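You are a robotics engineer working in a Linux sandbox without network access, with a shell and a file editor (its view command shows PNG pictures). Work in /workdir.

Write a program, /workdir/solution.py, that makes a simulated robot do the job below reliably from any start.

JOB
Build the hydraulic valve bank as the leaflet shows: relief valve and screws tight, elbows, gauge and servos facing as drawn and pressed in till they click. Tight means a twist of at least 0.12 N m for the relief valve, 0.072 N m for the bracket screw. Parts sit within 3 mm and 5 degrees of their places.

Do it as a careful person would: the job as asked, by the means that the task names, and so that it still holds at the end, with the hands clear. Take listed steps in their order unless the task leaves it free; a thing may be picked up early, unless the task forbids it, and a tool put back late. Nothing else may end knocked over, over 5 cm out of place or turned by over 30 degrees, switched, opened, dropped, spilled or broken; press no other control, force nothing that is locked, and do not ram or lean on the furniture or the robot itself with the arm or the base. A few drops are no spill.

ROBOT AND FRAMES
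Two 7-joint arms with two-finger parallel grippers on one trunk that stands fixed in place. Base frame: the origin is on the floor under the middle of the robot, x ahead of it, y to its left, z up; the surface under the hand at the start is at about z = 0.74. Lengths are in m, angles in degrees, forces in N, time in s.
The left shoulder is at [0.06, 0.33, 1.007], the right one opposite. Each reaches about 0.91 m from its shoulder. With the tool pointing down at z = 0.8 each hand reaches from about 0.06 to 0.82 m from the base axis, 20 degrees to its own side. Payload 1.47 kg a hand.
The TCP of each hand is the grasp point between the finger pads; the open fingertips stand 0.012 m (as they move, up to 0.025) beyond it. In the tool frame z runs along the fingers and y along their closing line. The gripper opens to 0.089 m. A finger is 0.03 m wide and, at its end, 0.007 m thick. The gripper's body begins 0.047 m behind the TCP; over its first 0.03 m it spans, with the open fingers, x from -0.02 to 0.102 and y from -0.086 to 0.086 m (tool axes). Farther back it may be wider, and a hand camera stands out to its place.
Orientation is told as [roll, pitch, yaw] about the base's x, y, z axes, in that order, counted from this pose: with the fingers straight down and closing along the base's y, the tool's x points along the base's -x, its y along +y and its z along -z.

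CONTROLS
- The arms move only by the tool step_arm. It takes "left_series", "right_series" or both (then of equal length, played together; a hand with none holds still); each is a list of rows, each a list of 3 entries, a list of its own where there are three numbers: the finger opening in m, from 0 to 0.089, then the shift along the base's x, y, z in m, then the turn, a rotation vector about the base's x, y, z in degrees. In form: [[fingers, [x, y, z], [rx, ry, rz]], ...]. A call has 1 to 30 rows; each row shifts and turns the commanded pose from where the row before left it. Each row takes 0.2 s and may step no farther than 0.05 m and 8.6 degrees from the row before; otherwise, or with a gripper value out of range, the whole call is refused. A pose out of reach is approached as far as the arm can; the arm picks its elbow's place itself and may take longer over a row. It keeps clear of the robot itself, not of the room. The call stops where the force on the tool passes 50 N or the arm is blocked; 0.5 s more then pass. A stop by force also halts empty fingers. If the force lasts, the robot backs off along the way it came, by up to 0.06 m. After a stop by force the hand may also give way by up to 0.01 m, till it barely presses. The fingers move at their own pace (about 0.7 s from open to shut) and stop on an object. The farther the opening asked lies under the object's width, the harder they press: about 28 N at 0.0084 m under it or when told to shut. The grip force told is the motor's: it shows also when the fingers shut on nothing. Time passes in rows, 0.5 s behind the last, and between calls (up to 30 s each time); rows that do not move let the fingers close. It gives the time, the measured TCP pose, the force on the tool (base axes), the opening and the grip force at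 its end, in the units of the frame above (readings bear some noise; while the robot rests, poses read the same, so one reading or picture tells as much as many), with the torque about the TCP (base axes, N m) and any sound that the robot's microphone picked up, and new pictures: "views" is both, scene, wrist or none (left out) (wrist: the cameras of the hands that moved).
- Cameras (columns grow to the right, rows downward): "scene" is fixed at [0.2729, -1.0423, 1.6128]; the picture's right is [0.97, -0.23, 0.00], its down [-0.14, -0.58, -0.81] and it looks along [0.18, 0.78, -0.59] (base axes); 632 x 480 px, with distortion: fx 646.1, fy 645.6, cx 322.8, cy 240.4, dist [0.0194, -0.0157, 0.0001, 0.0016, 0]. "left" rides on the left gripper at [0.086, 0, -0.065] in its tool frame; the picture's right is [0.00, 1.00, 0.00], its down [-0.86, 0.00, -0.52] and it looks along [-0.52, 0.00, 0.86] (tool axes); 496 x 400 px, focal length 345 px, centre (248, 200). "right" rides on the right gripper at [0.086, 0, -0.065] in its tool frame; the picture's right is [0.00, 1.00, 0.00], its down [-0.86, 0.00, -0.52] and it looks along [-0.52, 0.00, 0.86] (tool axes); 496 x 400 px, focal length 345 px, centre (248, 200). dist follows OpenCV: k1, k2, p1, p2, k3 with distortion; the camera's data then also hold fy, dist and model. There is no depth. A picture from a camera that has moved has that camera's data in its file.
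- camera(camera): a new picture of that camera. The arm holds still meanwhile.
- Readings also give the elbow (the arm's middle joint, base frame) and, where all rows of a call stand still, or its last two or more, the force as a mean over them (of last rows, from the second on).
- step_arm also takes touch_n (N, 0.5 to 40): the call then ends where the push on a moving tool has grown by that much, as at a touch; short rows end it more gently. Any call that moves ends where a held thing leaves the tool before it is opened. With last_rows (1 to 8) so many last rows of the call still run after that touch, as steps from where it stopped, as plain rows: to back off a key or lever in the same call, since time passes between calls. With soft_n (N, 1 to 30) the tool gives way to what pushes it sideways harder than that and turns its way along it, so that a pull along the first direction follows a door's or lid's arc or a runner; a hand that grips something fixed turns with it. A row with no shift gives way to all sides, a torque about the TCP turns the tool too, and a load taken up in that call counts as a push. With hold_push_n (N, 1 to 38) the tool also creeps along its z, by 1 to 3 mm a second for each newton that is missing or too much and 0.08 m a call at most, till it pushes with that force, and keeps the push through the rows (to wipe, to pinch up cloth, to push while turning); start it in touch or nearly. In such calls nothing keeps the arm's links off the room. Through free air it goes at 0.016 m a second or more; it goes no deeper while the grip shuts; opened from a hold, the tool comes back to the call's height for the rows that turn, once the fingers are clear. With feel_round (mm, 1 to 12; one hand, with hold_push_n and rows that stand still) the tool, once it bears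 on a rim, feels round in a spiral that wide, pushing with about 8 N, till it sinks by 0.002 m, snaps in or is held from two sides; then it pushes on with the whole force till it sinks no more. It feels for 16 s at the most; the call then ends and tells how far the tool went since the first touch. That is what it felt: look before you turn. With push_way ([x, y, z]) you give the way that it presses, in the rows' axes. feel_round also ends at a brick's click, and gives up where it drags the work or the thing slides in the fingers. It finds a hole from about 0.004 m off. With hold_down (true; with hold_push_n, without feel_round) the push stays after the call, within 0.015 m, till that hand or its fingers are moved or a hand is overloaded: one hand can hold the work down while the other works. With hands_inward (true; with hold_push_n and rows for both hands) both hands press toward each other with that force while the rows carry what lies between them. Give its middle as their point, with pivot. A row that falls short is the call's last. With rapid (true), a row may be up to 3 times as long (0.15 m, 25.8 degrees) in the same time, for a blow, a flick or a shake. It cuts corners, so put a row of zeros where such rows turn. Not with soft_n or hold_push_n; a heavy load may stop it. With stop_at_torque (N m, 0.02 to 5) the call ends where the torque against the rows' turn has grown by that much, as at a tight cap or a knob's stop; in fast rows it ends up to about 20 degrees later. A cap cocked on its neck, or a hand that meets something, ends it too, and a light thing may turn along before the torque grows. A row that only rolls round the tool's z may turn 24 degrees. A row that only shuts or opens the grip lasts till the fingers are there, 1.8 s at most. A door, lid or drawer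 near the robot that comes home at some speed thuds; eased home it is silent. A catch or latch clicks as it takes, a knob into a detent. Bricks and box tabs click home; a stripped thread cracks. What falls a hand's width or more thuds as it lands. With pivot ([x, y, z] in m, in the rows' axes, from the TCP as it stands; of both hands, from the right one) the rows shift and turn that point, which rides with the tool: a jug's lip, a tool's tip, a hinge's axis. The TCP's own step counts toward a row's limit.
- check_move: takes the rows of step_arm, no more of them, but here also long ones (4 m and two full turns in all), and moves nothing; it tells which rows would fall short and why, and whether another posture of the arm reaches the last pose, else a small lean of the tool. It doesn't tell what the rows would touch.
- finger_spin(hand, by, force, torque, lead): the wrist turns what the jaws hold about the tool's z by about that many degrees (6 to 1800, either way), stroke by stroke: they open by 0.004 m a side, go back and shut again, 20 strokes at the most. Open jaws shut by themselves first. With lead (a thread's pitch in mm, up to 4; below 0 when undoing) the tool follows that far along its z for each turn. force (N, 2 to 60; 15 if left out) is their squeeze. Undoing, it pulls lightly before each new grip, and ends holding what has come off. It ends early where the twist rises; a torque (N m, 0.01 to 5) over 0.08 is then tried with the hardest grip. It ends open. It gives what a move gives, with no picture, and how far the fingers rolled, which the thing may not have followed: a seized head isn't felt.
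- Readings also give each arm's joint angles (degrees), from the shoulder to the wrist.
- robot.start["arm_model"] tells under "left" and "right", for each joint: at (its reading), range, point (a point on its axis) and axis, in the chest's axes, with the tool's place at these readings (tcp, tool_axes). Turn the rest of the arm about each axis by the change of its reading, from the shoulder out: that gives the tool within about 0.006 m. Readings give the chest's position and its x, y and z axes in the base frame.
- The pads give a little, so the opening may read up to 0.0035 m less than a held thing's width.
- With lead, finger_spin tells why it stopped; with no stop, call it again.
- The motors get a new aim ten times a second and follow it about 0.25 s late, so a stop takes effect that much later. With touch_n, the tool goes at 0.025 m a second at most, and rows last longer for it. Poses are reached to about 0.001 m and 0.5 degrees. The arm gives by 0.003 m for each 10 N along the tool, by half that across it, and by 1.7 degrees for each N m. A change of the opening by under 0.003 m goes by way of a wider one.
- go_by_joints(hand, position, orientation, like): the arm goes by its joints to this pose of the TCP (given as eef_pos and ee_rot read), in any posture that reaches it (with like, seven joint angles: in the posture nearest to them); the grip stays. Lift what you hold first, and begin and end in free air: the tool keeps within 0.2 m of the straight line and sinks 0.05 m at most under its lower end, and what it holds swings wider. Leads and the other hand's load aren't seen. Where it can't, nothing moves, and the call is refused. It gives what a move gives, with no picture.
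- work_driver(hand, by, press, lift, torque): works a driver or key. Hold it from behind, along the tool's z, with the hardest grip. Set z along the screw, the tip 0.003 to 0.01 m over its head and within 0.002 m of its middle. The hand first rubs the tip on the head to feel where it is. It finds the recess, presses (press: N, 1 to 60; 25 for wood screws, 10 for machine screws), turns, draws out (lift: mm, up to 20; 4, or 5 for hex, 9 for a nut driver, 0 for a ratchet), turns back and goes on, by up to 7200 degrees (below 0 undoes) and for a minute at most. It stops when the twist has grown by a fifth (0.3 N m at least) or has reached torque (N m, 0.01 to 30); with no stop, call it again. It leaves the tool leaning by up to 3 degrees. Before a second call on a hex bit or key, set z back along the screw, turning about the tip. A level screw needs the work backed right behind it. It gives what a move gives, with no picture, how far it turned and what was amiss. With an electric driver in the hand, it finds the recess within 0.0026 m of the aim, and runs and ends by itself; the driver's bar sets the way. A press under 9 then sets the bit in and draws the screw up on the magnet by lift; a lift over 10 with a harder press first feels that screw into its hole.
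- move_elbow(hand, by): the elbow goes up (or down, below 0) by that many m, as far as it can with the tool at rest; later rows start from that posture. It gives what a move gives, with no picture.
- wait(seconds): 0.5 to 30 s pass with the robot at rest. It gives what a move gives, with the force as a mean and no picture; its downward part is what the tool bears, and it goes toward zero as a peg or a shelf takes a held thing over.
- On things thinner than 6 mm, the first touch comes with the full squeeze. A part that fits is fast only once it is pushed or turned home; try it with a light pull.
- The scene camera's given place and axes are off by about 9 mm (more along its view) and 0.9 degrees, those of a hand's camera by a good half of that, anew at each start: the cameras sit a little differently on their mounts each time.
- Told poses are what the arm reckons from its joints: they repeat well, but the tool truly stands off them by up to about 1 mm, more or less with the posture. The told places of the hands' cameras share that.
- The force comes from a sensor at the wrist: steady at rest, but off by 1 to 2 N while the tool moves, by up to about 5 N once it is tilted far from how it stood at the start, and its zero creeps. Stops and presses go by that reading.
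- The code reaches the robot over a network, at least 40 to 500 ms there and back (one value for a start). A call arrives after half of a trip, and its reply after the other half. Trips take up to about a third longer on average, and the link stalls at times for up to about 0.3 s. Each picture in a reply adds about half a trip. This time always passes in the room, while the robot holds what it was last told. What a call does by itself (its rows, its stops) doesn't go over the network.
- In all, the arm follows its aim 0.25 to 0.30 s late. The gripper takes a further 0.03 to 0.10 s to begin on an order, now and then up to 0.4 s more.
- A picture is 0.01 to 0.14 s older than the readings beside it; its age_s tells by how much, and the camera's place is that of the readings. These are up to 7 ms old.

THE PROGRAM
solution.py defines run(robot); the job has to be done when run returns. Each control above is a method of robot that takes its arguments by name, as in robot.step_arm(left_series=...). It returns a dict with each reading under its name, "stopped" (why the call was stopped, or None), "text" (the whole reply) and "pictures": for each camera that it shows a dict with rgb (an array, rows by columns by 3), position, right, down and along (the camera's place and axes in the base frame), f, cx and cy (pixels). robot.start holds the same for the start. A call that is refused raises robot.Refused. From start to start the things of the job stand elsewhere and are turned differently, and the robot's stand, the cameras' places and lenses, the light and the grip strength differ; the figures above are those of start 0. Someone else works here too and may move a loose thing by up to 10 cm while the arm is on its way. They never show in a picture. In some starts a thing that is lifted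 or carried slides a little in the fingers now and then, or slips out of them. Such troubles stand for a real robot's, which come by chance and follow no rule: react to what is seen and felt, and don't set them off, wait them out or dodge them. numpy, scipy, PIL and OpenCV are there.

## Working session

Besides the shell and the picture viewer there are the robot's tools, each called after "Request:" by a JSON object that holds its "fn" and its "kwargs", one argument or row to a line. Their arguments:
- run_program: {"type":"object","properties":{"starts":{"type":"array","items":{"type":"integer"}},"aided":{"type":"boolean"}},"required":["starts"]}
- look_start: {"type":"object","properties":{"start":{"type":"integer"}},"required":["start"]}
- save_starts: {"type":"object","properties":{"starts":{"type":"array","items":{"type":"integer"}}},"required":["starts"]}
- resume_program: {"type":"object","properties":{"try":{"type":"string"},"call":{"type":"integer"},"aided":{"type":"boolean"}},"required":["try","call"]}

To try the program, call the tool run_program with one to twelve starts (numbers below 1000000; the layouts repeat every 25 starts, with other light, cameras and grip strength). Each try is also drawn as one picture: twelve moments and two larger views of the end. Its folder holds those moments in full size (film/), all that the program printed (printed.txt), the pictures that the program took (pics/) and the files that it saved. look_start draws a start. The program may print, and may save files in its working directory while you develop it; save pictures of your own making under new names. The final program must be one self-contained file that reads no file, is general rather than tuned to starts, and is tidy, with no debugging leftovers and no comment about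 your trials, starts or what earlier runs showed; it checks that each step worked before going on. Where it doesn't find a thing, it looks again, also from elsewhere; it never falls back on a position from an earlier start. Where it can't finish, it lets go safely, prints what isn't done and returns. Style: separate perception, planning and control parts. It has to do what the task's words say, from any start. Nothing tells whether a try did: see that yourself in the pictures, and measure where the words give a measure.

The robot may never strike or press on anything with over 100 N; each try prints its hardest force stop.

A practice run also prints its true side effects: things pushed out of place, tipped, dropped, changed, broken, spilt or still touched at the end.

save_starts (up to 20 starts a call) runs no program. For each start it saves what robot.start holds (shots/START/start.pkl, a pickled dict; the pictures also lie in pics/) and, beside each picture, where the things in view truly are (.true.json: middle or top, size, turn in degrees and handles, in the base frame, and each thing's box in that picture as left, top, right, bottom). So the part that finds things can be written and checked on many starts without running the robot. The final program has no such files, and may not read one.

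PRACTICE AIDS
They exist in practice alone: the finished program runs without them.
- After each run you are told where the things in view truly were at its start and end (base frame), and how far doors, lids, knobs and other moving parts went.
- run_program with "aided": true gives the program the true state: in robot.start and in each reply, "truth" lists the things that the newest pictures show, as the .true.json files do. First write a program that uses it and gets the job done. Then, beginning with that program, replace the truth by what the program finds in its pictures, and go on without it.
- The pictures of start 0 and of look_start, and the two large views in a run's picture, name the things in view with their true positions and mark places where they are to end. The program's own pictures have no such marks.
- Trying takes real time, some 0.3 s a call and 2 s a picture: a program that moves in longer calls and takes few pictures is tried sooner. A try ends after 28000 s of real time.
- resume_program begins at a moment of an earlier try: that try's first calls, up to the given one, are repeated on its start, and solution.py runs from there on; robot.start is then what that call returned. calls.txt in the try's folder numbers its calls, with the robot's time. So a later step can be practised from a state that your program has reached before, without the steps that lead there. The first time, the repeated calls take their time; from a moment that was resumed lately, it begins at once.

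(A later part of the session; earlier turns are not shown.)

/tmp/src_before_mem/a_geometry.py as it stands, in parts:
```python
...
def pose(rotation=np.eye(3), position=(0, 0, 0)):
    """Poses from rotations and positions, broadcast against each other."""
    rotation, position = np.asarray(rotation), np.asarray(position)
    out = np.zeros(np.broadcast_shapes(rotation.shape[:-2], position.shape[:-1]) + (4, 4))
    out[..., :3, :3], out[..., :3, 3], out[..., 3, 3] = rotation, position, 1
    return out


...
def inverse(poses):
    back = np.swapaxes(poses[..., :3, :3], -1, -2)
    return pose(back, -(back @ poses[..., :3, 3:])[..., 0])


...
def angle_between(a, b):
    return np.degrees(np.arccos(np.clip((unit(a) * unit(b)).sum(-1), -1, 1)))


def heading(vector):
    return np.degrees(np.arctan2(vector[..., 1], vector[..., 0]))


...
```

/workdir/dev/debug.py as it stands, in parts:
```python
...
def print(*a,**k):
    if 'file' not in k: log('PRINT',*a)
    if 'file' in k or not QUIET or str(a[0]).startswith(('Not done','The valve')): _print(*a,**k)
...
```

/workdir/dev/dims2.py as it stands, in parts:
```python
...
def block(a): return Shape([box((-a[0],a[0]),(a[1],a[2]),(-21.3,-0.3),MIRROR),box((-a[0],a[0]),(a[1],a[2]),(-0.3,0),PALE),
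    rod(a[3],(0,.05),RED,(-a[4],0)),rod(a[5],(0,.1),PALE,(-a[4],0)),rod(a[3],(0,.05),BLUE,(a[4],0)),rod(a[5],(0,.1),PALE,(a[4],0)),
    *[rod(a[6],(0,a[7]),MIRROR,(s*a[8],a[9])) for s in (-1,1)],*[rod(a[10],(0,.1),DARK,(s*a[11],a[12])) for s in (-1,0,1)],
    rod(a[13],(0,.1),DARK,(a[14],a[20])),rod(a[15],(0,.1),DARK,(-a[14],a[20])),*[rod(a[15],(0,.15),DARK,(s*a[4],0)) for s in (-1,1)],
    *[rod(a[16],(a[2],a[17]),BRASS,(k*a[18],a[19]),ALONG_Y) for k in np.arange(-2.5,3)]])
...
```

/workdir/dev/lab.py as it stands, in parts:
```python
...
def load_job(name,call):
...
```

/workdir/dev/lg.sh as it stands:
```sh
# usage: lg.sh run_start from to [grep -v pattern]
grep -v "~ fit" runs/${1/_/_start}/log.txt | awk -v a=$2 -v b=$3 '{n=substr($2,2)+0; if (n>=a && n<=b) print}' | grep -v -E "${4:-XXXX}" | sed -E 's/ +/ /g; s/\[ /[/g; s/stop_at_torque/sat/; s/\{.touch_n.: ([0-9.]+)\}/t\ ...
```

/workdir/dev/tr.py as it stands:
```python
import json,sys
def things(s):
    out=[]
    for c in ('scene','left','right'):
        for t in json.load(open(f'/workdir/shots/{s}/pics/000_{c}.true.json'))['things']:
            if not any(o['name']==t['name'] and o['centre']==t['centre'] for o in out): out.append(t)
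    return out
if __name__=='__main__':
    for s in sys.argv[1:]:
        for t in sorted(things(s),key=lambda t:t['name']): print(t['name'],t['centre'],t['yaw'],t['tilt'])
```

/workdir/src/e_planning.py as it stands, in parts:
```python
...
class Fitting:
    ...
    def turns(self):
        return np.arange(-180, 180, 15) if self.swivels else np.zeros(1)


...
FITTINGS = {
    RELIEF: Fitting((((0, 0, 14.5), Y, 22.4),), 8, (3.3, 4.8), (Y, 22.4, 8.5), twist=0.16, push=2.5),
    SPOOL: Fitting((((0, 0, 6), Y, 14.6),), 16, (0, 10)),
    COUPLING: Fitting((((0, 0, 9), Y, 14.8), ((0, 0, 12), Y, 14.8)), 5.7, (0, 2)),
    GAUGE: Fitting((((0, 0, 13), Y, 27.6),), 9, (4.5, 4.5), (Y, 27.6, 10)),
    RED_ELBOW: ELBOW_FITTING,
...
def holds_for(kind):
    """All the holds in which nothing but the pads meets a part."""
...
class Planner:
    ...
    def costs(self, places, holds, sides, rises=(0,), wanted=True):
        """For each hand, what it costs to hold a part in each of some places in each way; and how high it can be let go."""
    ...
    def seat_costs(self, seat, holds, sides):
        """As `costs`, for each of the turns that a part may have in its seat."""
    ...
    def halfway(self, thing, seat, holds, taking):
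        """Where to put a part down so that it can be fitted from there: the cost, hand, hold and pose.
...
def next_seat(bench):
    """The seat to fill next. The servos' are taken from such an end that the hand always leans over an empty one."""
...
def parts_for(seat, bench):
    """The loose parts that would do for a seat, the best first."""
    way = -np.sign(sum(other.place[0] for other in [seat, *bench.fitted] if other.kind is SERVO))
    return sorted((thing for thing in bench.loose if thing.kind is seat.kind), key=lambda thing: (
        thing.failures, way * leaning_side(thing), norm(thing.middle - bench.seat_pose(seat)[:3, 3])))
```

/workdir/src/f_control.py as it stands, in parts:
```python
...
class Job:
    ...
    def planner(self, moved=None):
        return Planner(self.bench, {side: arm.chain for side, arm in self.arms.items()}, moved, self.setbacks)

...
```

```bash
cd /workdir && cat src/f_control.py
```

```text
# ======================================================================================
# Control
# ======================================================================================

LOOKING_WIDTH = 60 * MM
RETREAT = 45 * MM
MOST_STEPS = 40
PROBES = [0 * X, *turn(Z, np.arange(0, 720, 120) + [0, 0, 0, 60, 60, 60]) @ X * 1.4 * MM, *turn(Z, np.arange(0, 1080, 108)) @ X * 2.6 * MM]


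class NoWay(Mishap):
    """The robot does not go the way that was planned."""


class Slip(Mishap):
    """The held part has left the fingers."""


class Arm:
    """One arm with its gripper and its camera."""

    def __init__(self, robot, side):
        self.robot, self.side = robot, side
        self.chain, self.camera = Chain(robot.start, side), Camera()
        self.held = None  # the part between the fingers, with its pose in the tool's frame
        self.hold = None
        self.clicked = False  # the last thing heard was a part going home
        self.note(robot.start)
        self.opening = min(self.gap, 0.089)

    @property
    def stance(self):
        return Stance(self.side, self.tool, self.joints)

    def note(self, reply, may_stop=False):
        """Takes in a reply's readings, and tells whether the call was stopped."""
        rotation = Rotation.from_euler("xyz", reply[f"{self.side}_ee_rot"], degrees=True).as_matrix()
        self.tool = pose(rotation @ TOOL_DOWN, reply[f"{self.side}_eef_pos"])
        self.joints, self.gap = np.array(reply[f"{self.side}_joint angles"]), reply[f"{self.side}_finger_gap"]
        self.push, self.stopped = reply[f"{self.side}_force"][2], reply.get("stopped") or ""
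        self.listen(reply)
        if self.held and self.gap < 2 * MM:
            self.held = None
            raise Slip("the part has slipped out of the fingers")
        if self.stopped and not may_stop:
            raise Mishap(self.stopped)
        return bool(self.stopped)

    def listen(self, reply):
        for sound in re.findall(r"\b(snap|click|pop)\b", reply.get("text", "").partition("heard")[2]):
            self.clicked = sound != "pop"

    def steps(self, shift, twist, count, **options):
        """Shifts and turns the tool in equal rows, and tells whether it was stopped on the way."""
        row = [float(self.opening), np.divide(shift, count).tolist(), np.divide(twist, count).tolist()]
        return any(self.note(self.robot.step_arm(**{f"{self.side}_series": [row] * min(30, left)}, **options), bool(options))
                   for left in range(count, 0, -30))

    def move(self, goal, stride=0.025, **options):
        """Goes straight to a pose."""
        shift, twist = goal[:3, 3] - self.tool[:3, 3], np.degrees(rotvec(goal[:3, :3] @ self.tool[:3, :3].T))
        return self.steps(shift, twist, int(max(norm(shift) / stride, norm(twist) / 6)) + 1, **options)

    def rise(self, height, stride=0.015, **options):
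        return self.move(shifted(self.tool, height * Z), stride, **options)

    def swing(self, joints, splits=4):
        """Goes by the joints to a posture; in shorter legs, where the robot finds no way at once."""
        tool = self.chain.forward(joints[None])[0][0]
        angles = Rotation.from_matrix(tool[:3, :3] @ TOOL_DOWN).as_euler("xyz", degrees=True)
        try:
            self.note(self.robot.go_by_joints(hand=self.side, position=tool[:3, 3].tolist(), orientation=angles.tolist(),
                                              like=joints.tolist()))
        except self.robot.Refused:
            if not splits:
                raise NoWay("there is no free way for the arm") from None
            self.swing((self.joints + joints) / 2, splits - 1)
            self.swing(joints, splits - 1)

    def set_fingers(self, opening):
        if abs(opening - self.opening) > MM:
            self.opening = opening
            self.steps((0, 0, 0), (0, 0, 0), 1)

    def picture(self):
        reply = self.robot.camera(camera=self.side)
        self.listen(reply)
        return View(self.camera, reply["pictures"][self.side], self.tool, self.gap)

    def look(self):
        """A view without the held part, whose pose in the fingers is checked first."""
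        view = self.picture().develop()
        if not self.held:
            return view
        self.held.pose = find_held(self.held, view)
        return view.behind(self.held.kind.shape, self.tool @ self.held.pose)

    def calibrate(self):
        views = []
        for opening in (0.02, 0.05, 0.089):
            self.set_fingers(opening)
            views.append(self.picture())
        self.camera.calibrate(views)

    def come_down(self, goal):
        """Lowers the open hand to a pose from over it."""
        if self.move(shifted(goal, 16 * MM * Z), 5 * MM, touch_n=6) or (
                self.move(goal, 2 * MM, touch_n=4) and self.tool[2, 3] > goal[2, 3] + 2 * MM):
            raise Mishap("the fingers met something on their way down")
        if not self.stopped and norm(goal[:3, 3] - self.tool[:3, 3]) > 0.6 * MM:
            self.move(goal, touch_n=4)

    def grip(self, width, rough=False):
        self.set_fingers(0)
        if self.gap < 2 * MM or not (rough or -4 * MM < self.gap - width < 2 * MM):
            self.set_fingers(width + PLAY)
            raise Mishap("the fingers did not shut squarely on the part")

    def take(self, part, hold):
        """Comes down on a part and shuts the fingers on it. Returns it with its pose in the tool's frame."""
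        goal = part.pose @ hold.tool
        self.come_down(goal)
        short = apply(inverse(self.tool), goal[:3, 3]) * [1, 0, 1]
        self.grip(hold.width, hold.rough)
        return Thing(part.kind, shifted(inverse(hold.tool), short))

    def let_go(self, width):
        self.held = None
        self.set_fingers(width + PLAY)
        self.rise(RETREAT)

    def roll(self, angle, step=20, **options):
        """Turns the hand about its own axis, counter-clockwise as seen from above."""
        return self.steps((0, 0, 0), -angle * self.tool[:3, 2], int(abs(angle) / step) + 1, **options)

    def touch_down(self, force):
        self.rise(-18 * MM, MM, touch_n=force)

    def pull(self, height):
        """Lifts the gripped part a little, and tells whether its seat holds it fast."""
        before = self.push
        self.rise(height)
        return self.push < min(before, 0) - 1.8

    def swivel(self, angle):
        """Draws a part a little way out of its seat, and turns it there."""
        for _ in range(10):
            if not (self.pull(3.5 * MM) or self.clicked):
                return self.roll(angle, 6)
            self.touch_down(6)
        raise Mishap("the part can't be turned in its seat")

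    def press_in(self):
        """Presses a part home. If no click is heard, a light pull tells whether it is fast."""
        self.touch_down(14)
        if not self.clicked:
            self.clicked = self.pull(1.5 * MM)
            self.touch_down(20)

    def stroke(self, start, width, push, angle, step, twist):
        """Grips, turns and goes back open to the pose `start`. Tells whether the turn met a twist."""
        self.grip(width)
        self.rise(-push)
        roll = self.joints[6]
        self.roll(angle, step, stop_at_torque=twist)
        met = "torque grew" in self.stopped and self.gap > width / 2
        self.set_fingers(width + PLAY)
        self.roll(np.copysign(self.joints[6] - roll, -angle))
        self.move(start)
        return met

    def screw_in(self, width, angle, fitting):
        """Runs a part down its thread and tightens it slowly. Tells whether it has come tight.

        Weak fingers slip before the full twist is met. It still draws tighter each time, so less is asked after some such strokes.
        """
        if fitting.last_grip[2] < 5:  # the fingertips work just over what the part is screwed onto
            self.touch_down(3)
            self.rise(0.9 * MM)
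        stroke, slips = functools.partial(self.stroke, self.tool, width, fitting.push * MM), 0
        for _ in range(10 + int(2600 / abs(angle))):
            if not stroke(angle, 20, fitting.twist / 2):
                slips = 0
            elif stroke(max(angle, -90), 3, fitting.twist * np.clip(1.1 - 0.05 * slips, 0.8, 1)):
                return True
            else:
                slips += 1
        return False


class Job:
    """Fills the seats one by one. One arm works at a time; the other waits at its side of the bench."""

    def __init__(self, robot):
        self.robot = robot
        self.arms = {side: Arm(robot, side) for side in ("left", "right")}
        self.arm = self.arms["right"]
        self.bench = Workbench()
        self.surveys = self.setbacks = 0
        self.placed = None     # the part that stands in the seat in hand
        self.fast = False      # it has clicked or come tight
        self.last_seen = None  # where a part was when it went missing

    def planner(self, moved=None):
        return Planner(self.bench, {side: arm.chain for side, arm in self.arms.items()}, moved, self.setbacks)

    # Getting about

    def travel(self, goal, width):
        """Takes an arm to a stance over whatever is in the way. It arrives with its fingers open for a width."""
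        if goal.side != self.arm.side:
            self.park()
            self.arm = self.arms[goal.side]
        arm, planner = self.arm, self.planner()
        load = apply(arm.held.pose, arm.held.kind.shape.corners) if arm.held else np.zeros((1, 3))
        for lowest in (0, 0.16, 0.27):
            with contextlib.suppress(NoWay):
                via, postures = planner.route(arm.stance, goal, width, load, lowest)
                if norm(via[:3, 3] - arm.tool[:3, 3]) > 2 * MM:
                    arm.move(via)
                arm.set_fingers(0 if arm.held else width + PLAY)
                for joints in postures:
                    arm.swing(joints)
                if norm(goal.tool[:3, 3] - arm.tool[:3, 3]) > 8 * MM:
                    arm.move(goal.tool)
                return
        raise Mishap("there is no free way for the arm")

    def park(self):
        self.travel(self.planner().stance(self.arm.side, survey_poses(self.arm.chain)[-1]), LOOKING_WIDTH)

    # Looking

    def survey(self):
        """Looks the whole bench over with both cameras."""
        views, planner = [], self.planner()
        for side in sorted(self.arms, key=lambda name: name != self.arm.side):
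            own = []
            for tool in survey_poses(self.arms[side].chain, self.surveys):
                with contextlib.suppress(Mishap):
                    self.travel(planner.stance(side, tool), 0.089 - PLAY)
                    if not (own or self.surveys):
                        self.arm.calibrate()
                    own.append(self.arm.picture())
            if not self.surveys:
                self.arm.camera.learn_bench(own)
            views += [view.develop() for view in own]
        self.surveys += 1
        self.bench.survey(views)

    def inspect(self, point, distance=0.15, earlier=()):
        """Two views of a place from different sides, counting an earlier one."""
        views = list(earlier)
        while len(views) < 2:
            arms = [self.arm] + [arm for arm in self.arms.values() if arm is not self.arm and not (views or self.arm.held)]
            self.travel(self.planner().viewpoint(point, distance, {arm.side: arm.joints for arm in arms}, views), LOOKING_WIDTH)
            views.append(self.arm.look())
        return views

    def examine(self, part):
        """Finds out from close by how a part lies."""
        views = self.inspect(part.middle, 0.13 + part.kind.shape.radius)
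        self.bench.loose.remove(part)
        self.last_seen = part.middle
        for found in self.bench.search(part.kind, views):
            found.sure, found.failures = norm(found.middle - part.middle) < 0.04, part.failures

    def look_for(self, kind):
        """Looks for a missing part round where it was last seen, or else all over the bench."""
        if self.last_seen is None:
            self.survey()
        else:
            point, self.last_seen = np.r_[self.last_seen[:2], TABLE], None
            self.bench.search(kind, self.inspect(point, 0.3))

    def follow_block(self, views):
        if not self.bench.follow_block(views):
            raise Mishap("the block is not where it was")

    def look_for_block(self):
        """Finds the block after it has moved. The part that stands in its seat has gone along."""
        before = self.bench.block.pose
        self.bench.block.failures += 1
        self.arm.rise(max(0, TABLE + 0.16 - self.arm.tool[2, 3]))
        if not self.bench.find_block(self.inspect(self.bench.block.middle, 0.24 + 0.04 * (self.bench.block.failures % 4))):
            raise Mishap("the block is not to be seen")
        if self.placed:
            self.placed.pose = self.bench.block.pose @ inverse(before) @ self.placed.pose

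    # Handling

    def fetch(self, part, seat):
        """Picks a part up. One that is hard to get at is first drawn or lifted into the open."""
        planner = self.planner(part)
        part.failures, part.sure = part.failures + 1, False
        grasp, otherwise = planner.grasp(part, seat, self.arm.side), part.failures % 3 == 0
        dragging = bool(grasp) == otherwise and planner.dragging(part)
        if dragging:
            self.drag(part, *dragging)
            return
        grasp = grasp or planner.grasp(part, seat, self.arm.side, rough=True)
        if not grasp:
            raise Mishap(f"there is no way to take hold of the {part.kind.name}")
        self.pick(part, *grasp)

    def drag(self, part, stance, shift):
        self.travel(self.planner(part).hover(stance, 0, ((0, 35), (0, 20))), 0)
        self.arm.set_fingers(0)
        if self.arm.move(shifted(stance.tool, -4 * MM * Z), 2 * MM, touch_n=3):
            self.arm.steps(shift, (0, 0, 0), 12, hold_push_n=3, push_way=[0, 0, -1])
            part.pose = shifted(part.pose, shift)
        self.arm.rise(RETREAT)

    def pick(self, part, stance, hold):
        self.travel(self.planner(part).hover(stance, hold.width, ((45, 30), (25, 35), (0, 45), (0, 30))), hold.width)
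        arm, views = self.arm, [self.arm.look()]
        found = follow(part, self.bench.before_block(views), FLAT)
        if found.merit < LEAST_MERIT:
            raise Mishap(f"the {part.kind.name} is not where it was")
        part.pose = found.pose
        try:
            arm.held, arm.hold = arm.take(part, hold), hold
            self.bench.loose.remove(part)
        finally:
            self.last_seen = part.middle
            arm.rise(RETREAT, 0.01)
        arm.look()

    def deliver(self, seat):
        """Takes the held part to its seat or, if it can't get there in this hold, to a better place on the bench."""
        arm = self.arm
        hold = replace(arm.hold, tool=inverse(arm.held.pose))
        seating = arm.held.failures < 2 and self.planner().seating(arm.side, seat, hold)
        if seating:
            self.insert(seat, *seating)
        else:
            self.lay_down(seat)

    def lay_down(self, seat):
        arm, planner = self.arm, self.planner()
        part = Thing(arm.held.kind, arm.tool @ arm.held.pose)
        part.pose = planner.laying(arm.side, part, seat, replace(arm.hold, tool=inverse(arm.held.pose)))
        goal = part.pose @ inverse(arm.held.pose)
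        self.travel(planner.hover(planner.stance(arm.side, goal), arm.hold.width, ((0, 35), (0, 20))), arm.hold.width)
        if not arm.move(shifted(goal, 6 * MM * Z), 5 * MM, touch_n=4):
            arm.move(shifted(goal, -3 * MM * Z), 1.5 * MM, touch_n=2.5)
        self.bench.loose.append(part)
        arm.let_go(arm.hold.width)

    def insert(self, seat, angle, rise):
        """Lowers the held part into its seat by sight and by feel, and lets it go at the height `rise` or where it stops."""
        arm, fitting, planner = self.arm, FITTINGS[seat.kind], self.planner()

        def aim(height):
            return shifted(self.bench.seat_pose(seat) @ pose(turn(Z, angle)), height * Z) @ inverse(arm.held.pose)

        def height():
            return (arm.tool - aim(0))[2, 3]

        def enters(shift):
            arm.move(shifted(aim(max(height(), fitting.depth * MM) + 2 * MM * shift.any()), shift), touch_n=4)
            for _ in range(2):
                arm.rise(rise - MM - height(), 1.5 * MM, touch_n=3)
                if height() < (fitting.depth + fitting.let_go[1]) / 2 * MM:
                    return True
            return False

        offsets = [(0, fitting.depth + above - rise / MM) for above in (35, 25, 15)]
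        self.travel(planner.hover(planner.stance(arm.side, aim(rise)), arm.hold.width, offsets), arm.hold.width)
        arm.clicked = False
        try:
            for above in (10, 4, 2):
                self.follow_block([arm.look()])
                arm.move(aim((fitting.depth + above) * MM), 4 * MM, touch_n=4)
            if not any(enters(shift) for shift in PROBES if height() < (fitting.depth + 4) * MM):
                arm.held.failures += 1
                raise Mishap(f"the {seat.name} did not go in")
        except Mishap:
            arm.rise(25 * MM)
            raise
        self.placed = Thing(seat.kind, arm.tool @ arm.held.pose)
        self.bench.loose.append(self.placed)
        arm.let_go(arm.hold.width)
        self.fast = fitting.clicks and arm.clicked

    def find_placed(self, seat, views):
        """Finds the part in its seat anew. Returns how far it has to be turned, or None if it isn't seen there."""
        self.follow_block([view.behind(seat.kind.shape, self.placed.pose) for view in views])
        found = faced(find_seated(seat.kind, self.bench.seat_pose(seat), self.bench.before_block(views)), views)
        if not found or found.merit < 0.9 * LEAST_MERIT:
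            return None
        self.placed.pose = pose(pointed(found.pose[:3, :3]), found.pose[:3, 3])
        return wrap(heading(self.bench.block.pose[:3, 0]) - heading(found.pose[:3, 0]))

    def height(self, seat):
        return (self.placed.pose - self.bench.seat_pose(seat))[2, 3]

    def check(self, seat):
        """Looks at the part in its seat, and works on it if it isn't finished."""
        fitting, views = FITTINGS[seat.kind], [self.arm.look()]
        steep = angle_between(views[0].eye - self.placed.middle, Z) < 55 and views[0].sees(self.placed.middle)
        angle = self.find_placed(seat, views) if steep else None
        if angle is None:
            views = self.inspect(self.placed.middle, earlier=views if steep else ())
            angle = self.find_placed(seat, views)
        if angle is None:
            self.bench.loose.remove(self.placed)
            self.last_seen, self.placed = self.placed.middle, None
            self.bench.search(seat.kind, views)
            raise Mishap(f"the {seat.name} is not in its seat")
        height = self.height(seat) / MM
        home = (self.fast and height < 3.5) or (height < 2 and not fitting.last_grip)
        if home and not (fitting.clicks and abs(angle) > (3.5 if fitting.swivels else 90)):
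            self.bench.loose.remove(self.placed)
            self.bench.fit(seat)
            self.placed = None
        elif fitting.last_grip and height < fitting.depth and (fitting.swivels or abs(angle) < 90):
            self.fast = home
            self.fasten(seat, -200 if fitting.twist else angle * fitting.swivels)
        else:
            self.placed.sure, self.placed = True, None
            raise Mishap(f"the {seat.name} sits askew")

    def fasten(self, seat, angle):
        """Takes the part in its seat from straight above, to turn it by an angle and press it in, or to screw it tight."""
        fitting, planner = FITTINGS[seat.kind], self.planner(self.placed)

        def target():
            return Thing(seat.kind, shifted(self.placed.pose, -self.height(seat) * Z * fitting.swivels))

        stance, hold, room = planner.last_grip(target(), angle, self.arm.side)
        self.travel(planner.hover(stance, hold.width, ((0, 45), (0, 35), (0, 25))), hold.width)
        arm, needed = self.arm, self.find_placed(seat, [self.arm.look()])
        if needed is None:
            raise Mishap(f"the {seat.name} can't be made out")
        if seat.kind.round:
            hold.tool = pose(self.placed.pose[:3, :3].T @ stance.tool[:3, :3], hold.tool[:3, 3])
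        arm.clicked, self.fast, tight = self.fast, False, False
        try:
            arm.come_down(target().pose @ hold.tool)
            if fitting.twist:
                tight = arm.screw_in(hold.width, room, fitting)
            else:
                arm.grip(hold.width)
                if fitting.swivels and abs(needed) > 1.5:
                    arm.swivel(room + wrap(needed - angle))
                if room == angle:
                    arm.press_in()
        finally:
            arm.let_go(hold.width)
            self.fast = tight if fitting.twist else arm.clicked

    # The job

    def step(self, seat):
        """Does the next thing that a seat needs, by what is known now."""
        parts = parts_for(seat, self.bench)
        if not self.bench.block.sure:
            self.look_for_block()
        elif self.arm.held:
            self.deliver(seat)
        elif self.placed:
            self.check(seat)
        elif not parts:
            self.look_for(seat.kind)
        elif not parts[0].sure:
            self.examine(parts[0])
        else:
            self.fetch(parts[0], seat)

    def fill(self, seat):
        """Works on a seat till it is finished, and tells whether it is."""
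        self.setbacks = 0
        for _ in range(MOST_STEPS):
            try:
                self.step(seat)
            except Mishap as mishap:
                print(f"{seat.name}: {mishap}")
                self.setbacks += 1
                if isinstance(mishap, Slip):
                    self.last_seen = self.arm.tool[:3, 3]
            if seat in self.bench.fitted:
                return True
        return False

    def build(self):
        for self.arm in self.arms.values():
            self.park()
        while not self.bench.block and self.surveys < 3:
            self.survey()
        while self.bench.block and len(self.bench.fitted) < len(SEATS) and self.fill(next_seat(self.bench)):
            pass

    def leave(self):
        """Puts down what is held, takes the hand away and tells what is left undone."""
        with contextlib.suppress(Mishap):
            if self.arm.held:
                self.lay_down(next_seat(self.bench))
            self.park()
        undone = [seat.name for seat in SEATS if seat not in self.bench.fitted]
        print("Not done: " + ", ".join(undone) if undone else "The valve bank is built.")


def run(robot):
    job = Job(robot)
    try:
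        job.build()
    finally:
        job.leave()
```

```bash
cd /workdir && sed -n 282,299p src/e_planning.py; cat dev/lab.py; cat dev/debug.py; W=170 bash dev/lg.sh 041_8 0 9999 "moved|travel|HELD|follow" | grep -n -i "blue" | head -30
```

```text
    def reach(self, side, tools):
        """The strain of reaching each pose with the forearm clear, and the posture for it."""
        chain = self.chains[side]
        alike = np.round(np.c_[tools[:, :3, [0, 2]].reshape(-1, 6) * 20, tools[:, :3, 3] * 60])
        _, first, group = np.unique(alike, axis=0, return_index=True, return_inverse=True)
        joints, strain = chain.postures(tools[first])
        forearm = chain.forearm(joints.reshape(-1, 7))
        cramped = 30 * np.clip(0.26 - norm(forearm[:, -1, :2]), 0, None)
        strain += np.where(self.obstacles.clear_of(forearm), cramped, np.inf).reshape(strain.shape)
        chance = min(self.setbacks, 6) / 2 * (1 + np.sin((tools[:, :3, :3] * self.whims[side]).sum((1, 2))))
        return strain.min(1)[group] + chance, joints[np.arange(len(first)), strain.argmin(1)][group]

    def stance(self, side, tool):
        strain, joints = self.reach(side, tool[None])
        if np.isinf(strain[0]):
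            raise Mishap("a pose is out of reach")
        return Stance(side, tool, joints[0])

import pickle,glob,time,sys,json,os
sys.path.insert(0,'/workdir/dev')
from util import montage
from tr import things as true_things
for f in sorted(glob.glob('/workdir/src/[a-z]_*.py')): exec(compile(open(f).read(),f,'exec'))
np.set_printoptions(precision=2,suppress=True,linewidth=170)
STARTS=[0,4,8,11,12,13,14,15,16,17,19,20,23,24]
def rawlog(s):
    L=pickle.load(open(glob.glob(f'/workdir/runs/02[12]_start{s}/log.pkl')[0],'rb'))
    for l in L: l['pic']['rgb']=cv2.imdecode(l['pic']['rgb'],1)
    return L
def load7():
    L=pickle.load(open('/workdir/runs/007_start7/log.pkl','rb')); cams={h:Camera() for h in ('left','right')}
    V=[View(cams[l['hand']],l['pic'],pose(l['R'],l['p']),l['gap']) for l in L]
    cams['left'].calibrate(V[:4]); cams['right'].calibrate(V[33:37])
    return cams,V
def draw(view,items,zoom=1,crop=None,img=None):
    im=(view.rgb if img is None else img).astype(np.uint8)
    o=np.zeros(2)
    if crop is not None:
        c,r=crop; u=view.project(np.asarray(c))[0]; o=np.round(u-r); im=cv2.warpAffine(im,np.float32([[1,0,-o[0]],[0,1,-o[1]]]),(2*r,2*r))
    im=cv2.resize(im,None,fx=zoom,fy=zoom,interpolation=cv2.INTER_CUBIC)
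    for sh,w in items:
        p=view.edge_offsets(sh,w,0)[0]
        for u in (view.project(p)[0]-o+0.5)*zoom-0.5: cv2.circle(im,tuple(np.round(u*8).astype(int).tolist()),6,(0,255,255),-1,cv2.LINE_AA,3)
    return im
PAL=np.array([(200,180,130),(120,60,20),(255,220,0),(255,120,0),(255,0,0),(0,60,255),(170,0,220),(0,170,0),(20,20,20),(0,220,220),(128,128,128),(128,128,128),(128,128,128)],np.uint8)
def classes(v):
    im=PAL[v.materials[v.rows]]; im[v.free<FAR]//=3; return im

def survey(s):
    """calibrated cameras and (undeveloped) survey views, plus truth"""
    L=rawlog(s); cams={h:Camera() for h in ('left','right')}; V={h:[] for h in cams}; T=[]
    for h in cams:
        ls=[l for l in L if l['hand']==h]
        vs=[View(cams[h],l['pic'],l['tcp'],l['gap']) for l in ls]
        cams[h].calibrate(vs[:3])
        V[h]=[v for v,l in zip(vs,ls) if l['tag']=='survey']
        cams[h].learn_bench(V[h])
    for l in L:
        for t in l['truth'] or []:
            if not any(o['name']==t['name'] and np.allclose(o['centre'],t['centre'],atol=0.003) for o in T): T.append(t)
    return cams,V,T

KINDS={k.name:k for k in PARTS+(BLOCK,STAND)}
class Run:
    def __init__(s,name):
        s.dir=glob.glob(f'/workdir/runs/{name}')[0]; s.D=pickle.load(open(s.dir+'/log.pkl','rb')); s.cams={}
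        for h,(m,b) in s.D['cams'].items(): c=Camera(); c.mount,c.bench=m,b; s.cams[h]=c
        s.raw={v['n']:v for v in s.D['views']}; s.fits=s.D['fits']
    def view(s,n,develop=True):
        d=s.raw[n]; a=d['axes']
        v=View(s.cams[d['side']],dict(rgb=cv2.imdecode(d['png'],1) if 'png' in d else cv2.imread(sorted(glob.glob(f"{s.dir}/pics/*.png"),key=lambda f:int(os.path.basename(f).split('_')[0]))[d['k']-1-s.D['npic']])[...,::-1].copy(),right=a[:,0],down=a[:,1],along=a[:,2],f=d['f'],cx=d['c'][0]+.5,cy=d['c'][1]+.5),d['tool'],d['gap']); v.n=n; v.truth=d['truth']; v.side=d['side']
        return v.develop() if develop else v
    def thing(s,i):
        f=s.fits[i]; k=KINDS[f['kind']]
        if k is BLOCK and f['fitted']:
            k=replace(BLOCK,shape=Shape(BLOCK.shape.solids+[so.moved(pose(position=np.multiply(se.place,MM))) for se in SEATS if se.name in f['fitted'] for so in se.kind.shape.solids]))
        return Thing(k,f['pose'],f['merit'])
    def show(s,i,cls=True,size=240,k=0):
        t=s.thing(i); v=s.view(s.fits[i]['views'][k]); r=int(min(250,max(30,1.7*t.kind.shape.radius*v.focal/v.project(t.middle)[1])))
        out=[draw(v,[(t.kind.shape,t.pose)],zoom=size/2/r,crop=(t.middle,r))]
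        if cls: out.append(draw(v,[],zoom=size/2/r,crop=(t.middle,r),img=classes(v)))
        out=[cv2.resize(o,(size,size)) for o in out]
        cv2.putText(out[0],f"{i} {t.merit:.2f}",(2,14),0,.5,(255,255,255),2); cv2.putText(out[0],f"{i} {t.merit:.2f}",(2,14),0,.5,(0,0,0),1)
        return out

def load_job(name,call):
    import io,zlib
    D=pickle.load(open(f"/workdir/runs/{name.replace('_','_start')}/log.pkl",'rb'))['states']; n=max(k for k in D if k<=call)
    SH={f'k{i}':k for i,k in enumerate(PARTS+(BLOCK,STAND))}|{f's{i}':s for i,s in enumerate(SEATS)}
    class Un(pickle.Unpickler):
        def persistent_load(s,n): return None if n=='robot' else globals()[n[1:]] if n[0]=='c' else SH[n]
    job=Un(io.BytesIO(zlib.decompress(D[n]))).load(); done,job.bench.fitted=job.bench.fitted,[]
    for seat in done: job.bench.fit(seat)
    job.__dict__.setdefault('setbacks',0)
    return job

# ---------------------------------------------------------------- debug hooks
import pickle, time, traceback, sys
np.set_printoptions(precision=1,suppress=True,linewidth=200)
LOG=open('log.txt','w'); T0=[0.0]; DEPTH=[0]; TRUTH={}; NCALL=[0]; NPIC=[0]; VIEWS=[]; FITS=[]; JOB=[None]; R0=time.time()
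NAMES={'valve block':'valve block','servo plate':'servo plate','servo':'valve servo','red elbow':'red elbow','blue elbow':'blue elbow','gauge':'pressure gauge','relief valve':'relief valve','spool':'valve spool','coupling':'shaft coupling','bracket screw':'bracket screw'}
def log(*a):
    print(f"{T0[0]:6.1f} #{NCALL[0]:<4}"+' '*DEPTH[0],*a,file=LOG); LOG.flush()
_print=print
def print(*a,**k):
    if 'file' not in k: log('PRINT',*a)
    if 'file' in k or not QUIET or str(a[0]).startswith(('Not done','The valve')): _print(*a,**k)
class Spy:
    def __init__(s,robot): s.r=robot; s.start=robot.start; s.Refused=robot.Refused
    def __getattr__(s,name):
        def call(**k):
            try: r=getattr(s.r,name)(**k)
            except s.Refused as e: log('REFUSED',name,str(e)[:200]); raise
            NPIC[0]+=name=='camera'; NCALL[0]+=1; T0[0]=r.get('time_s',T0[0])
            if r.get('truth') and name=='camera': TRUTH['now']=r['truth']
            side=k.get('hand') or ('left' if 'left_series' in k else 'right')
            extra=[l[:110] for l in r.get('text','').split('\n') if l and not l.startswith(('left','right','chest','time_s','truth'))]
            if name=='camera' and 'heard' in r.get('text',''): log(' . camera heard',r['text'].partition('heard')[2][:30])
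            if name!='camera' and (VERBOSE or extra or any(o in k for o in ('touch_n','torque','hold_push_n')) or (k.get('stop_at_torque',0)>.06)):
                opts={a:b for a,b in k.items() if a not in ('left_series','right_series','hand','position','orientation','like')}
                log(' .',name[:4],opts or '',np.array(r[side+'_eef_pos'])*1000,'f',np.array(r[side+'_force']),f"tz{r[side+'_wrist_torque'][2]} gap{r[side+'_finger_gap']*1000:.1f} g{r[side+'_gripper_force']} j7 {r[side+'_joint angles'][6]}",'|'.join(extra).replace('the force on the tool changed by as much as was asked','TOUCH'))
            return r
        return call
def err(t,where=None):
    where=t.pose if where is None else where
    c=apply(where,t.kind.shape.middle)
    tr=[x for x in TRUTH.get('now',[]) if x['name']==NAMES.get(t.kind.name)]
    s=f"{t.kind.name} m{t.merit:.2f} {where[:3,3]*1000} yaw{heading(where[:3,0]):.1f} up{np.round(where[2,:3]*100).astype(int)}"
    if tr and t.kind.name!='valve block':
        x=min(tr,key=lambda x:norm(c-x['centre'])); s+=f" e{(c-x['centre'])*1000} tyaw{x['yaw']} tilt{x['tilt']}"
    elif tr:
        x=tr[0]; s+=f" e{(apply(where,np.array([0,28.5,0])*MM)-x['centre'])[:2]*1000} tyaw{x['yaw']}"
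    return s
def show(v):
    if isinstance(v,Thing): return err(v)
    if isinstance(v,Seat): return v.name
    if isinstance(v,Kind): return v.name
    if isinstance(v,Stance): return f"{v.side} {v.tool[:3,3]*1000} tilt{angle_between(v.tool[:3,2],-Z):.0f} q{np.round(v.joints).astype(int)}"
    if isinstance(v,Hold): return f"hold w{v.width*1000:.0f} slant{angle_between(v.tool[:3,2],-Z):.0f} {inverse(v.tool)[:3,3]*1000}"+' ROUGH'*v.rough
    if isinstance(v,View): return f"v{v.n}"
    if isinstance(v,(list,tuple)): return '('+', '.join(show(x) for x in v)+')'
    if isinstance(v,(float,np.floating)): return f"{v:.4g}"
    if isinstance(v,np.ndarray) and v.shape==(4,4): return f"{v[:3,3]*1000} up{np.round(v[2,:3]*100).astype(int)}"
    return str(v)[:60]
def trace(cls,name,before=True,after=False):
    f=getattr(cls,name)
    def g(self,*a,**k):
        if before: log(name,*[show(x) for x in a])
        DEPTH[0]+=1; t=time.time()
        try: r=f(self,*a,**k)
        finally: DEPTH[0]-=1
        if after: log('=',name,show(r),f"[{time.time()-t:.0f}s]" if time.time()-t>3 else '')
        return r
    setattr(cls,name,g)
for n in 'survey examine look_for look_for_block fetch drag lay_down insert check fasten fill park'.split(): trace(Job,n)
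trace(Job,'travel'); trace(Job,'find_placed',False,True); trace(Workbench,'search',False,True)
for n in 'grasp dragging seating laying last_grip'.split(): trace(Planner,n,False,True)
_picture=Arm.picture
def picture(self):
    v=_picture(self); v.n=NCALL[0]
    VIEWS.append(dict(n=v.n,side=self.side,tool=v.tool,gap=v.gap,axes=v.told_axes,f=v.focal,c=v.centre,truth=TRUTH.get('now'),k=NPIC[0]))
    return v
Arm.picture=picture
def note_fit(tag,thing,views,where=None):
    FITS.append(dict(tag=tag,kind=thing.kind.name,pose=thing.pose if where is None else where,merit=thing.merit,views=[v.n for v in views],fitted=[s.name for s in JOB[0].bench.fitted]))
    log('~',tag,len(FITS)-1,show(views[:4]),err(thing,where))
_follow=follow
def follow(thing,views,*a,**k):
    r=_follow(thing,views,*a,**k); note_fit('follow',r,views); 
    d=inverse(thing.pose)@r.pose; log('     moved',(r.pose-thing.pose)[:3,3]*1000,np.degrees(rotvec(r.pose[:3,:3]@thing.pose[:3,:3].T))) if thing.kind.name!='valve block' else 0
    return r
_held=find_held
def find_held(part,view):
    r=_held(part,view); log('     HELD',('SLID' if r is not part.pose else 'kept'),err(Thing(part.kind,view.tool@r)).split('up')[1]); return r
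_seated=find_seated
def find_seated(kind,where,views):
    r=_seated(kind,where,views); note_fit('seated',r,views); log('     off',(inverse(where)@r.pose)[:3,3]*1000); return r
_fit_at=fit_at
def fit_at(kind,spot,views,floors):
    r=_fit_at(kind,spot,views,floors)
    if r.merit>0.3: note_fit('fit',r,views)
    return r
_stroke=Arm.stroke
def stroke(self,start,width,push,angle,step,twist):
    r=_stroke(self,start,width,push,angle,step,twist)
    if (r or step<10) and 'truth' in self.robot.start:
        self.robot.camera(camera=self.side); log('  STROKE',round(twist,3),r,[(t['name'][:7],t['yaw'],t['centre'][2]) for t in TRUTH['now'] if t['name'] in ('valve block','bracket screw' if width<.015 else 'relief valve')])
    return r
Arm.stroke=stroke
_init=Job.__init__
def init(self,robot): _init(self,robot); JOB[0]=self
Job.__init__=init
_run=run
QUIET=True; VERBOSE=False
# ---- checkpoints
import io, zlib, base64
STATES={}; RESUME=None
SHARED={f'k{i}':k for i,k in enumerate(PARTS+(BLOCK,STAND))}|{f's{i}':s for i,s in enumerate(SEATS)}
CLASSES={c.__name__:c for c in (Thing,Hold,Camera,Workbench,Arm,Chain,Kind,Shape,Solid,Job)}
class Pk(pickle.Pickler):
    def persistent_id(s,o):
        if isinstance(o,Spy): return 'robot'
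        if isinstance(o,Kind) and o.name=='valve block': return 'k9'
        if isinstance(o,type) and o.__name__ in CLASSES: return 'c'+o.__name__
        if isinstance(o,(Kind,Seat)): return next(n for n,x in SHARED.items() if x is o)
def freeze(job):
    b=io.BytesIO(); Pk(b,2).dump(job); return zlib.compress(b.getvalue())
def thaw(data,robot):
    class Un(pickle.Unpickler):
        def persistent_load(s,n): return robot if n=='robot' else CLASSES[n[1:]] if n[0]=='c' else SHARED[n]
    job=Un(io.BytesIO(zlib.decompress(data))).load(); done,job.bench.fitted=job.bench.fitted,[]
    for seat in done: job.bench.fit(seat)
    job.__dict__.setdefault('setbacks',0)
    return job
_step=Job.step
def step(self,seat):
    try: STATES[NCALL[0]]=freeze(self)
    except Exception as e: log('nofreeze',repr(e)[:100])
    _step(self,seat)
Job.step=step
def run(robot):
    spy=Spy(robot)
    try:
        if RESUME:
            NCALL[0]=RESUME[0]; job=JOB[0]=thaw(base64.b85decode(RESUME[1]),spy)
            for a in job.arms.values(): a.note(robot.start,True)
            try: resumed(job)
            finally: job.leave()
        else: _run(spy)
    except Exception: log(traceback.format_exc()); _print(traceback.format_exc()[-600:])
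    finally:
        j=JOB[0]; log('END real',time.time()-R0,'cpu',time.process_time(),'MB',__import__('resource').getrusage(0).ru_maxrss//1024)
        pickle.dump(dict(npic=NPIC[0],views=VIEWS,fits=FITS,states=STATES,cams={s:(a.camera.mount,a.camera.bench) for s,a in j.arms.items()},outline=j.bench.outline,furniture=j.bench.furniture),open('log.pkl','wb'))
UNTIL=16
def resumed(job):
    while len(job.bench.fitted)<UNTIL and job.fill(next_seat(job.bench)): pass
169: 446.0 #285 fill blue elbow
170: 446.0 #285 examine blue elbow m0.59 [693. -162. 753.9] yaw69.4 up[0 99 13] e[3.3 4.4 3.9] tyaw52.0 tilt90
171: 452.1 #290 = search (blue elbow m0.75 [692.4 -162.5 745.9] yaw-48.3 up[-100 0 0] e[0.7 -0. -0.1] tyaw52.0 tilt90) 
172: 452.1 #290 fetch blue elbow m0.75 [692.4 -162.5 745.9] yaw-48.3 up[-100 0 0] e[0.7 -0. -0.1] tyaw52.0 tilt90 blue elbow
175: 452.1 #290 drag blue elbow m0.75 [692.4 -162.5 745.9] yaw-48.3 up[-100 0 0] e[0.7 -0. -0.1] tyaw52.0 tilt90 right [700.8 -167. 775.5] tilt0 q[14 50 0 74 0 55 104] [0. -0
179: 477.9 #300 examine blue elbow m0.75 [726.2 -171.5 745.9] yaw-48.3 up[-100 0 0] e[34.5 -9.1 -0.1] tyaw52.0 tilt90
180: 486.4 #307 = search (blue elbow m0.80 [714.9 -169.5 745.9] yaw-68.9 up[-100 0 0] e[0.2 -0.1 -0.1] tyaw64.0 tilt90) 
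181: 486.4 #307 fetch blue elbow m0.80 [714.9 -169.5 745.9] yaw-68.9 up[-100 0 0] e[0.2 -0.1 -0.1] tyaw64.0 tilt90 blue elbow
187: 520.5 #317 lay_down blue elbow
191: 542.5 #324 examine blue elbow m0.00 [451.9 -136.8 745.9] yaw120.0 up[-100 0 0] e[-263.2 44. -45.1] tyaw-177.0 tilt90
192: 548.2 #329 = search (blue elbow m0.80 [452.4 -136.7 745.5] yaw172.1 up[-100 0 0] e[0.2 0.1 -0.5] tyaw-157.0 tilt90) [4s]
193: 548.2 #329 fetch blue elbow m0.80 [452.4 -136.7 745.5] yaw172.1 up[-100 0 0] e[0.2 0.1 -0.5] tyaw-157.0 tilt90 blue elbow
199: 581.3 #338 lay_down blue elbow
203: 596.8 #343 examine blue elbow m0.00 [451.9 -136.8 745.9] yaw120.0 up[-100 0 0] e[-1.2 -0. -45.1] tyaw-7.0 tilt90
204: 603.9 #348 = search (blue elbow m0.81 [453.2 -137.4 745.6] yaw136.1 up[-100 0 0] e[1. -0.6 -0.3] tyaw-157.0 tilt90) 
205: 603.9 #348 fetch blue elbow m0.81 [453.2 -137.4 745.6] yaw136.1 up[-100 0 0] e[1. -0.6 -0.3] tyaw-157.0 tilt90 blue elbow
211: 634.7 #357 lay_down blue elbow
215: 649.9 #362 examine blue elbow m0.00 [451.9 -136.8 745.9] yaw120.0 up[-100 0 0] e[-1.2 -0. -45.1] tyaw-44.0 tilt90
216: 657.2 #367 = search (blue elbow m0.80 [452.4 -137.1 745.5] yaw173.6 up[-100 0 0] e[0.3 -0.4 -0.5] tyaw-157.0 tilt90) 
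217: 657.2 #367 fetch blue elbow m0.80 [452.4 -137.1 745.5] yaw173.6 up[-100 0 0] e[0.3 -0.4 -0.5] tyaw-157.0 tilt90 blue elbow
223: 686.8 #376 lay_down blue elbow
227: 701.2 #381 examine blue elbow m0.00 [451.9 -136.8 745.9] yaw120.0 up[-100 0 0] e[-0.2 -1. -45.1] tyaw-13.0 tilt90
228: 708.4 #386 = search (blue elbow m0.81 [453.6 -136.5 745.5] yaw130.0 up[-100 0 0] e[1.4 -0.7 -0.5] tyaw-156.0 tilt90) 
229: 708.4 #386 fetch blue elbow m0.81 [453.6 -136.5 745.5] yaw130.0 up[-100 0 0] e[1.4 -0.7 -0.5] tyaw-156.0 tilt90 blue elbow
234: 736.0 #394 lay_down blue elbow
238: 750.6 #399 examine blue elbow m0.00 [451.9 -136.8 745.9] yaw120.0 up[-100 0 0] e[-1.2 -2. -45.1] tyaw-25.0 tilt90
239: 757.8 #404 = search (blue elbow m0.82 [452.8 -136.9 745.3] yaw131.1 up[-100 0 0] e[0.6 -0.2 -0.7] tyaw-156.0 tilt90) 
240: 757.8 #404 fetch blue elbow m0.82 [452.8 -136.9 745.3] yaw131.1 up[-100 0 0] e[0.6 -0.2 -0.7] tyaw-156.0 tilt90 blue elbow
245: 786.2 #412 lay_down blue elbow
250: 805.9 #420 PRINT Not done: blue elbow, red elbow, gauge, servo plate, bracket screw 1, bracket screw 2, servo 1, servo 2, servo 3
```

```bash
cd /workdir && cat > tmp/t1.py <<'E'
exec(open('dev/lab.py').read())
job=load_job('041_8',348)
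seat=next_seat(job.bench); part=parts_for(seat,job.bench)[0]
print(seat.name,part.pose[:3,3],part.failures,job.setbacks,heading(job.bench.block.pose[:3,0]),job.bench.block.pose[:3,3])
P=job.planner(part); holds=holds_for(part.kind); print(len(holds))
t=time.time()
taking=P.costs(part.pose[None],holds,P.chains)[0]
sc=P.seat_costs(seat,holds,P.chains)[0]
print(time.time()-t)
for side in taking:
    tk=taking[side][0]+[h.cost for h in holds]
    tot=tk+sc[side].min(0)
    for i in np.argsort(tot)[:4]:
        h=holds[i]; print(side,i,round(tot[i],1),'take',round(tk[i],1),'hold',round(h.cost,1),'seat',round(sc[side][:,i].min(),1),FITTINGS[part.kind].turns[sc[side][:,i].argmin()],h.width,angle_between(h.tool[:3,2],-Z),inverse(h.tool)[:3,3]*1000)
    print(' best seat',sc[side].min(), 'best unturned',sc[side][12].min())
t=time.time()
print(P.halfway(part,seat,holds,{s:(taking[s][0]+[h.cost for h in holds]) for s in taking}),time.time()-t)
E
python tmp/t1.py; sed -n 1,110p src/b_models.py | grep -n -i -A8 "elbow"
```

```text
blue elbow [ 0.45 -0.14  0.75] 0 0 78.32354706658994 [ 0.57 -0.03  0.76]
1440
5.319023370742798
left 538 15.6 take 8.7 hold 3.8 seat 6.9 135 0.0209 25.000000000000004 [-7.08  4.55 34.17]
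left 537 16.0 take 8.2 hold 3.3 seat 7.8 90 0.0209 25.000000000000004 [-6.58  4.55 33.17]
left 579 16.3 take 6.5 hold 4.9 seat 9.8 135 0.0209 39.99999999999999 [-4.2   4.55 33.21]
left 539 16.6 take 9.8 hold 4.9 seat 6.9 135 0.0209 25.000000000000004 [-7.28  4.55 35.17]
 best seat 0.003118786227466321 best unturned 0.003118786227466321
right 538 16.1 take 9.1 hold 3.8 seat 6.9 75 0.0209 25.000000000000004 [-7.08  4.55 34.17]
right 537 16.1 take 8.6 hold 3.3 seat 7.5 75 0.0209 25.000000000000004 [-6.58  4.55 33.17]
right 539 17.1 take 10.2 hold 4.9 seat 6.9 75 0.0209 25.000000000000004 [-7.28  4.55 35.17]
right 59 17.7 take 10.2 hold 4.9 seat 7.5 75 0.0209 25.000000000000004 [-8.26  4.55 33.08]
 best seat 1.2473447202656063e-09 best unturned 1.2473447202656063e-09
(np.float64(12.26073782354958), 'right', np.int64(402), array([[-0.  , -0.87, -0.5 ,  0.45],
       [ 0.  , -0.5 ,  0.87, -0.14],
       [-1.  ,  0.  ,  0.  ,  0.75],
       [ 0.  ,  0.  ,  0.  ,  1.  ]])) 6.242349147796631
```

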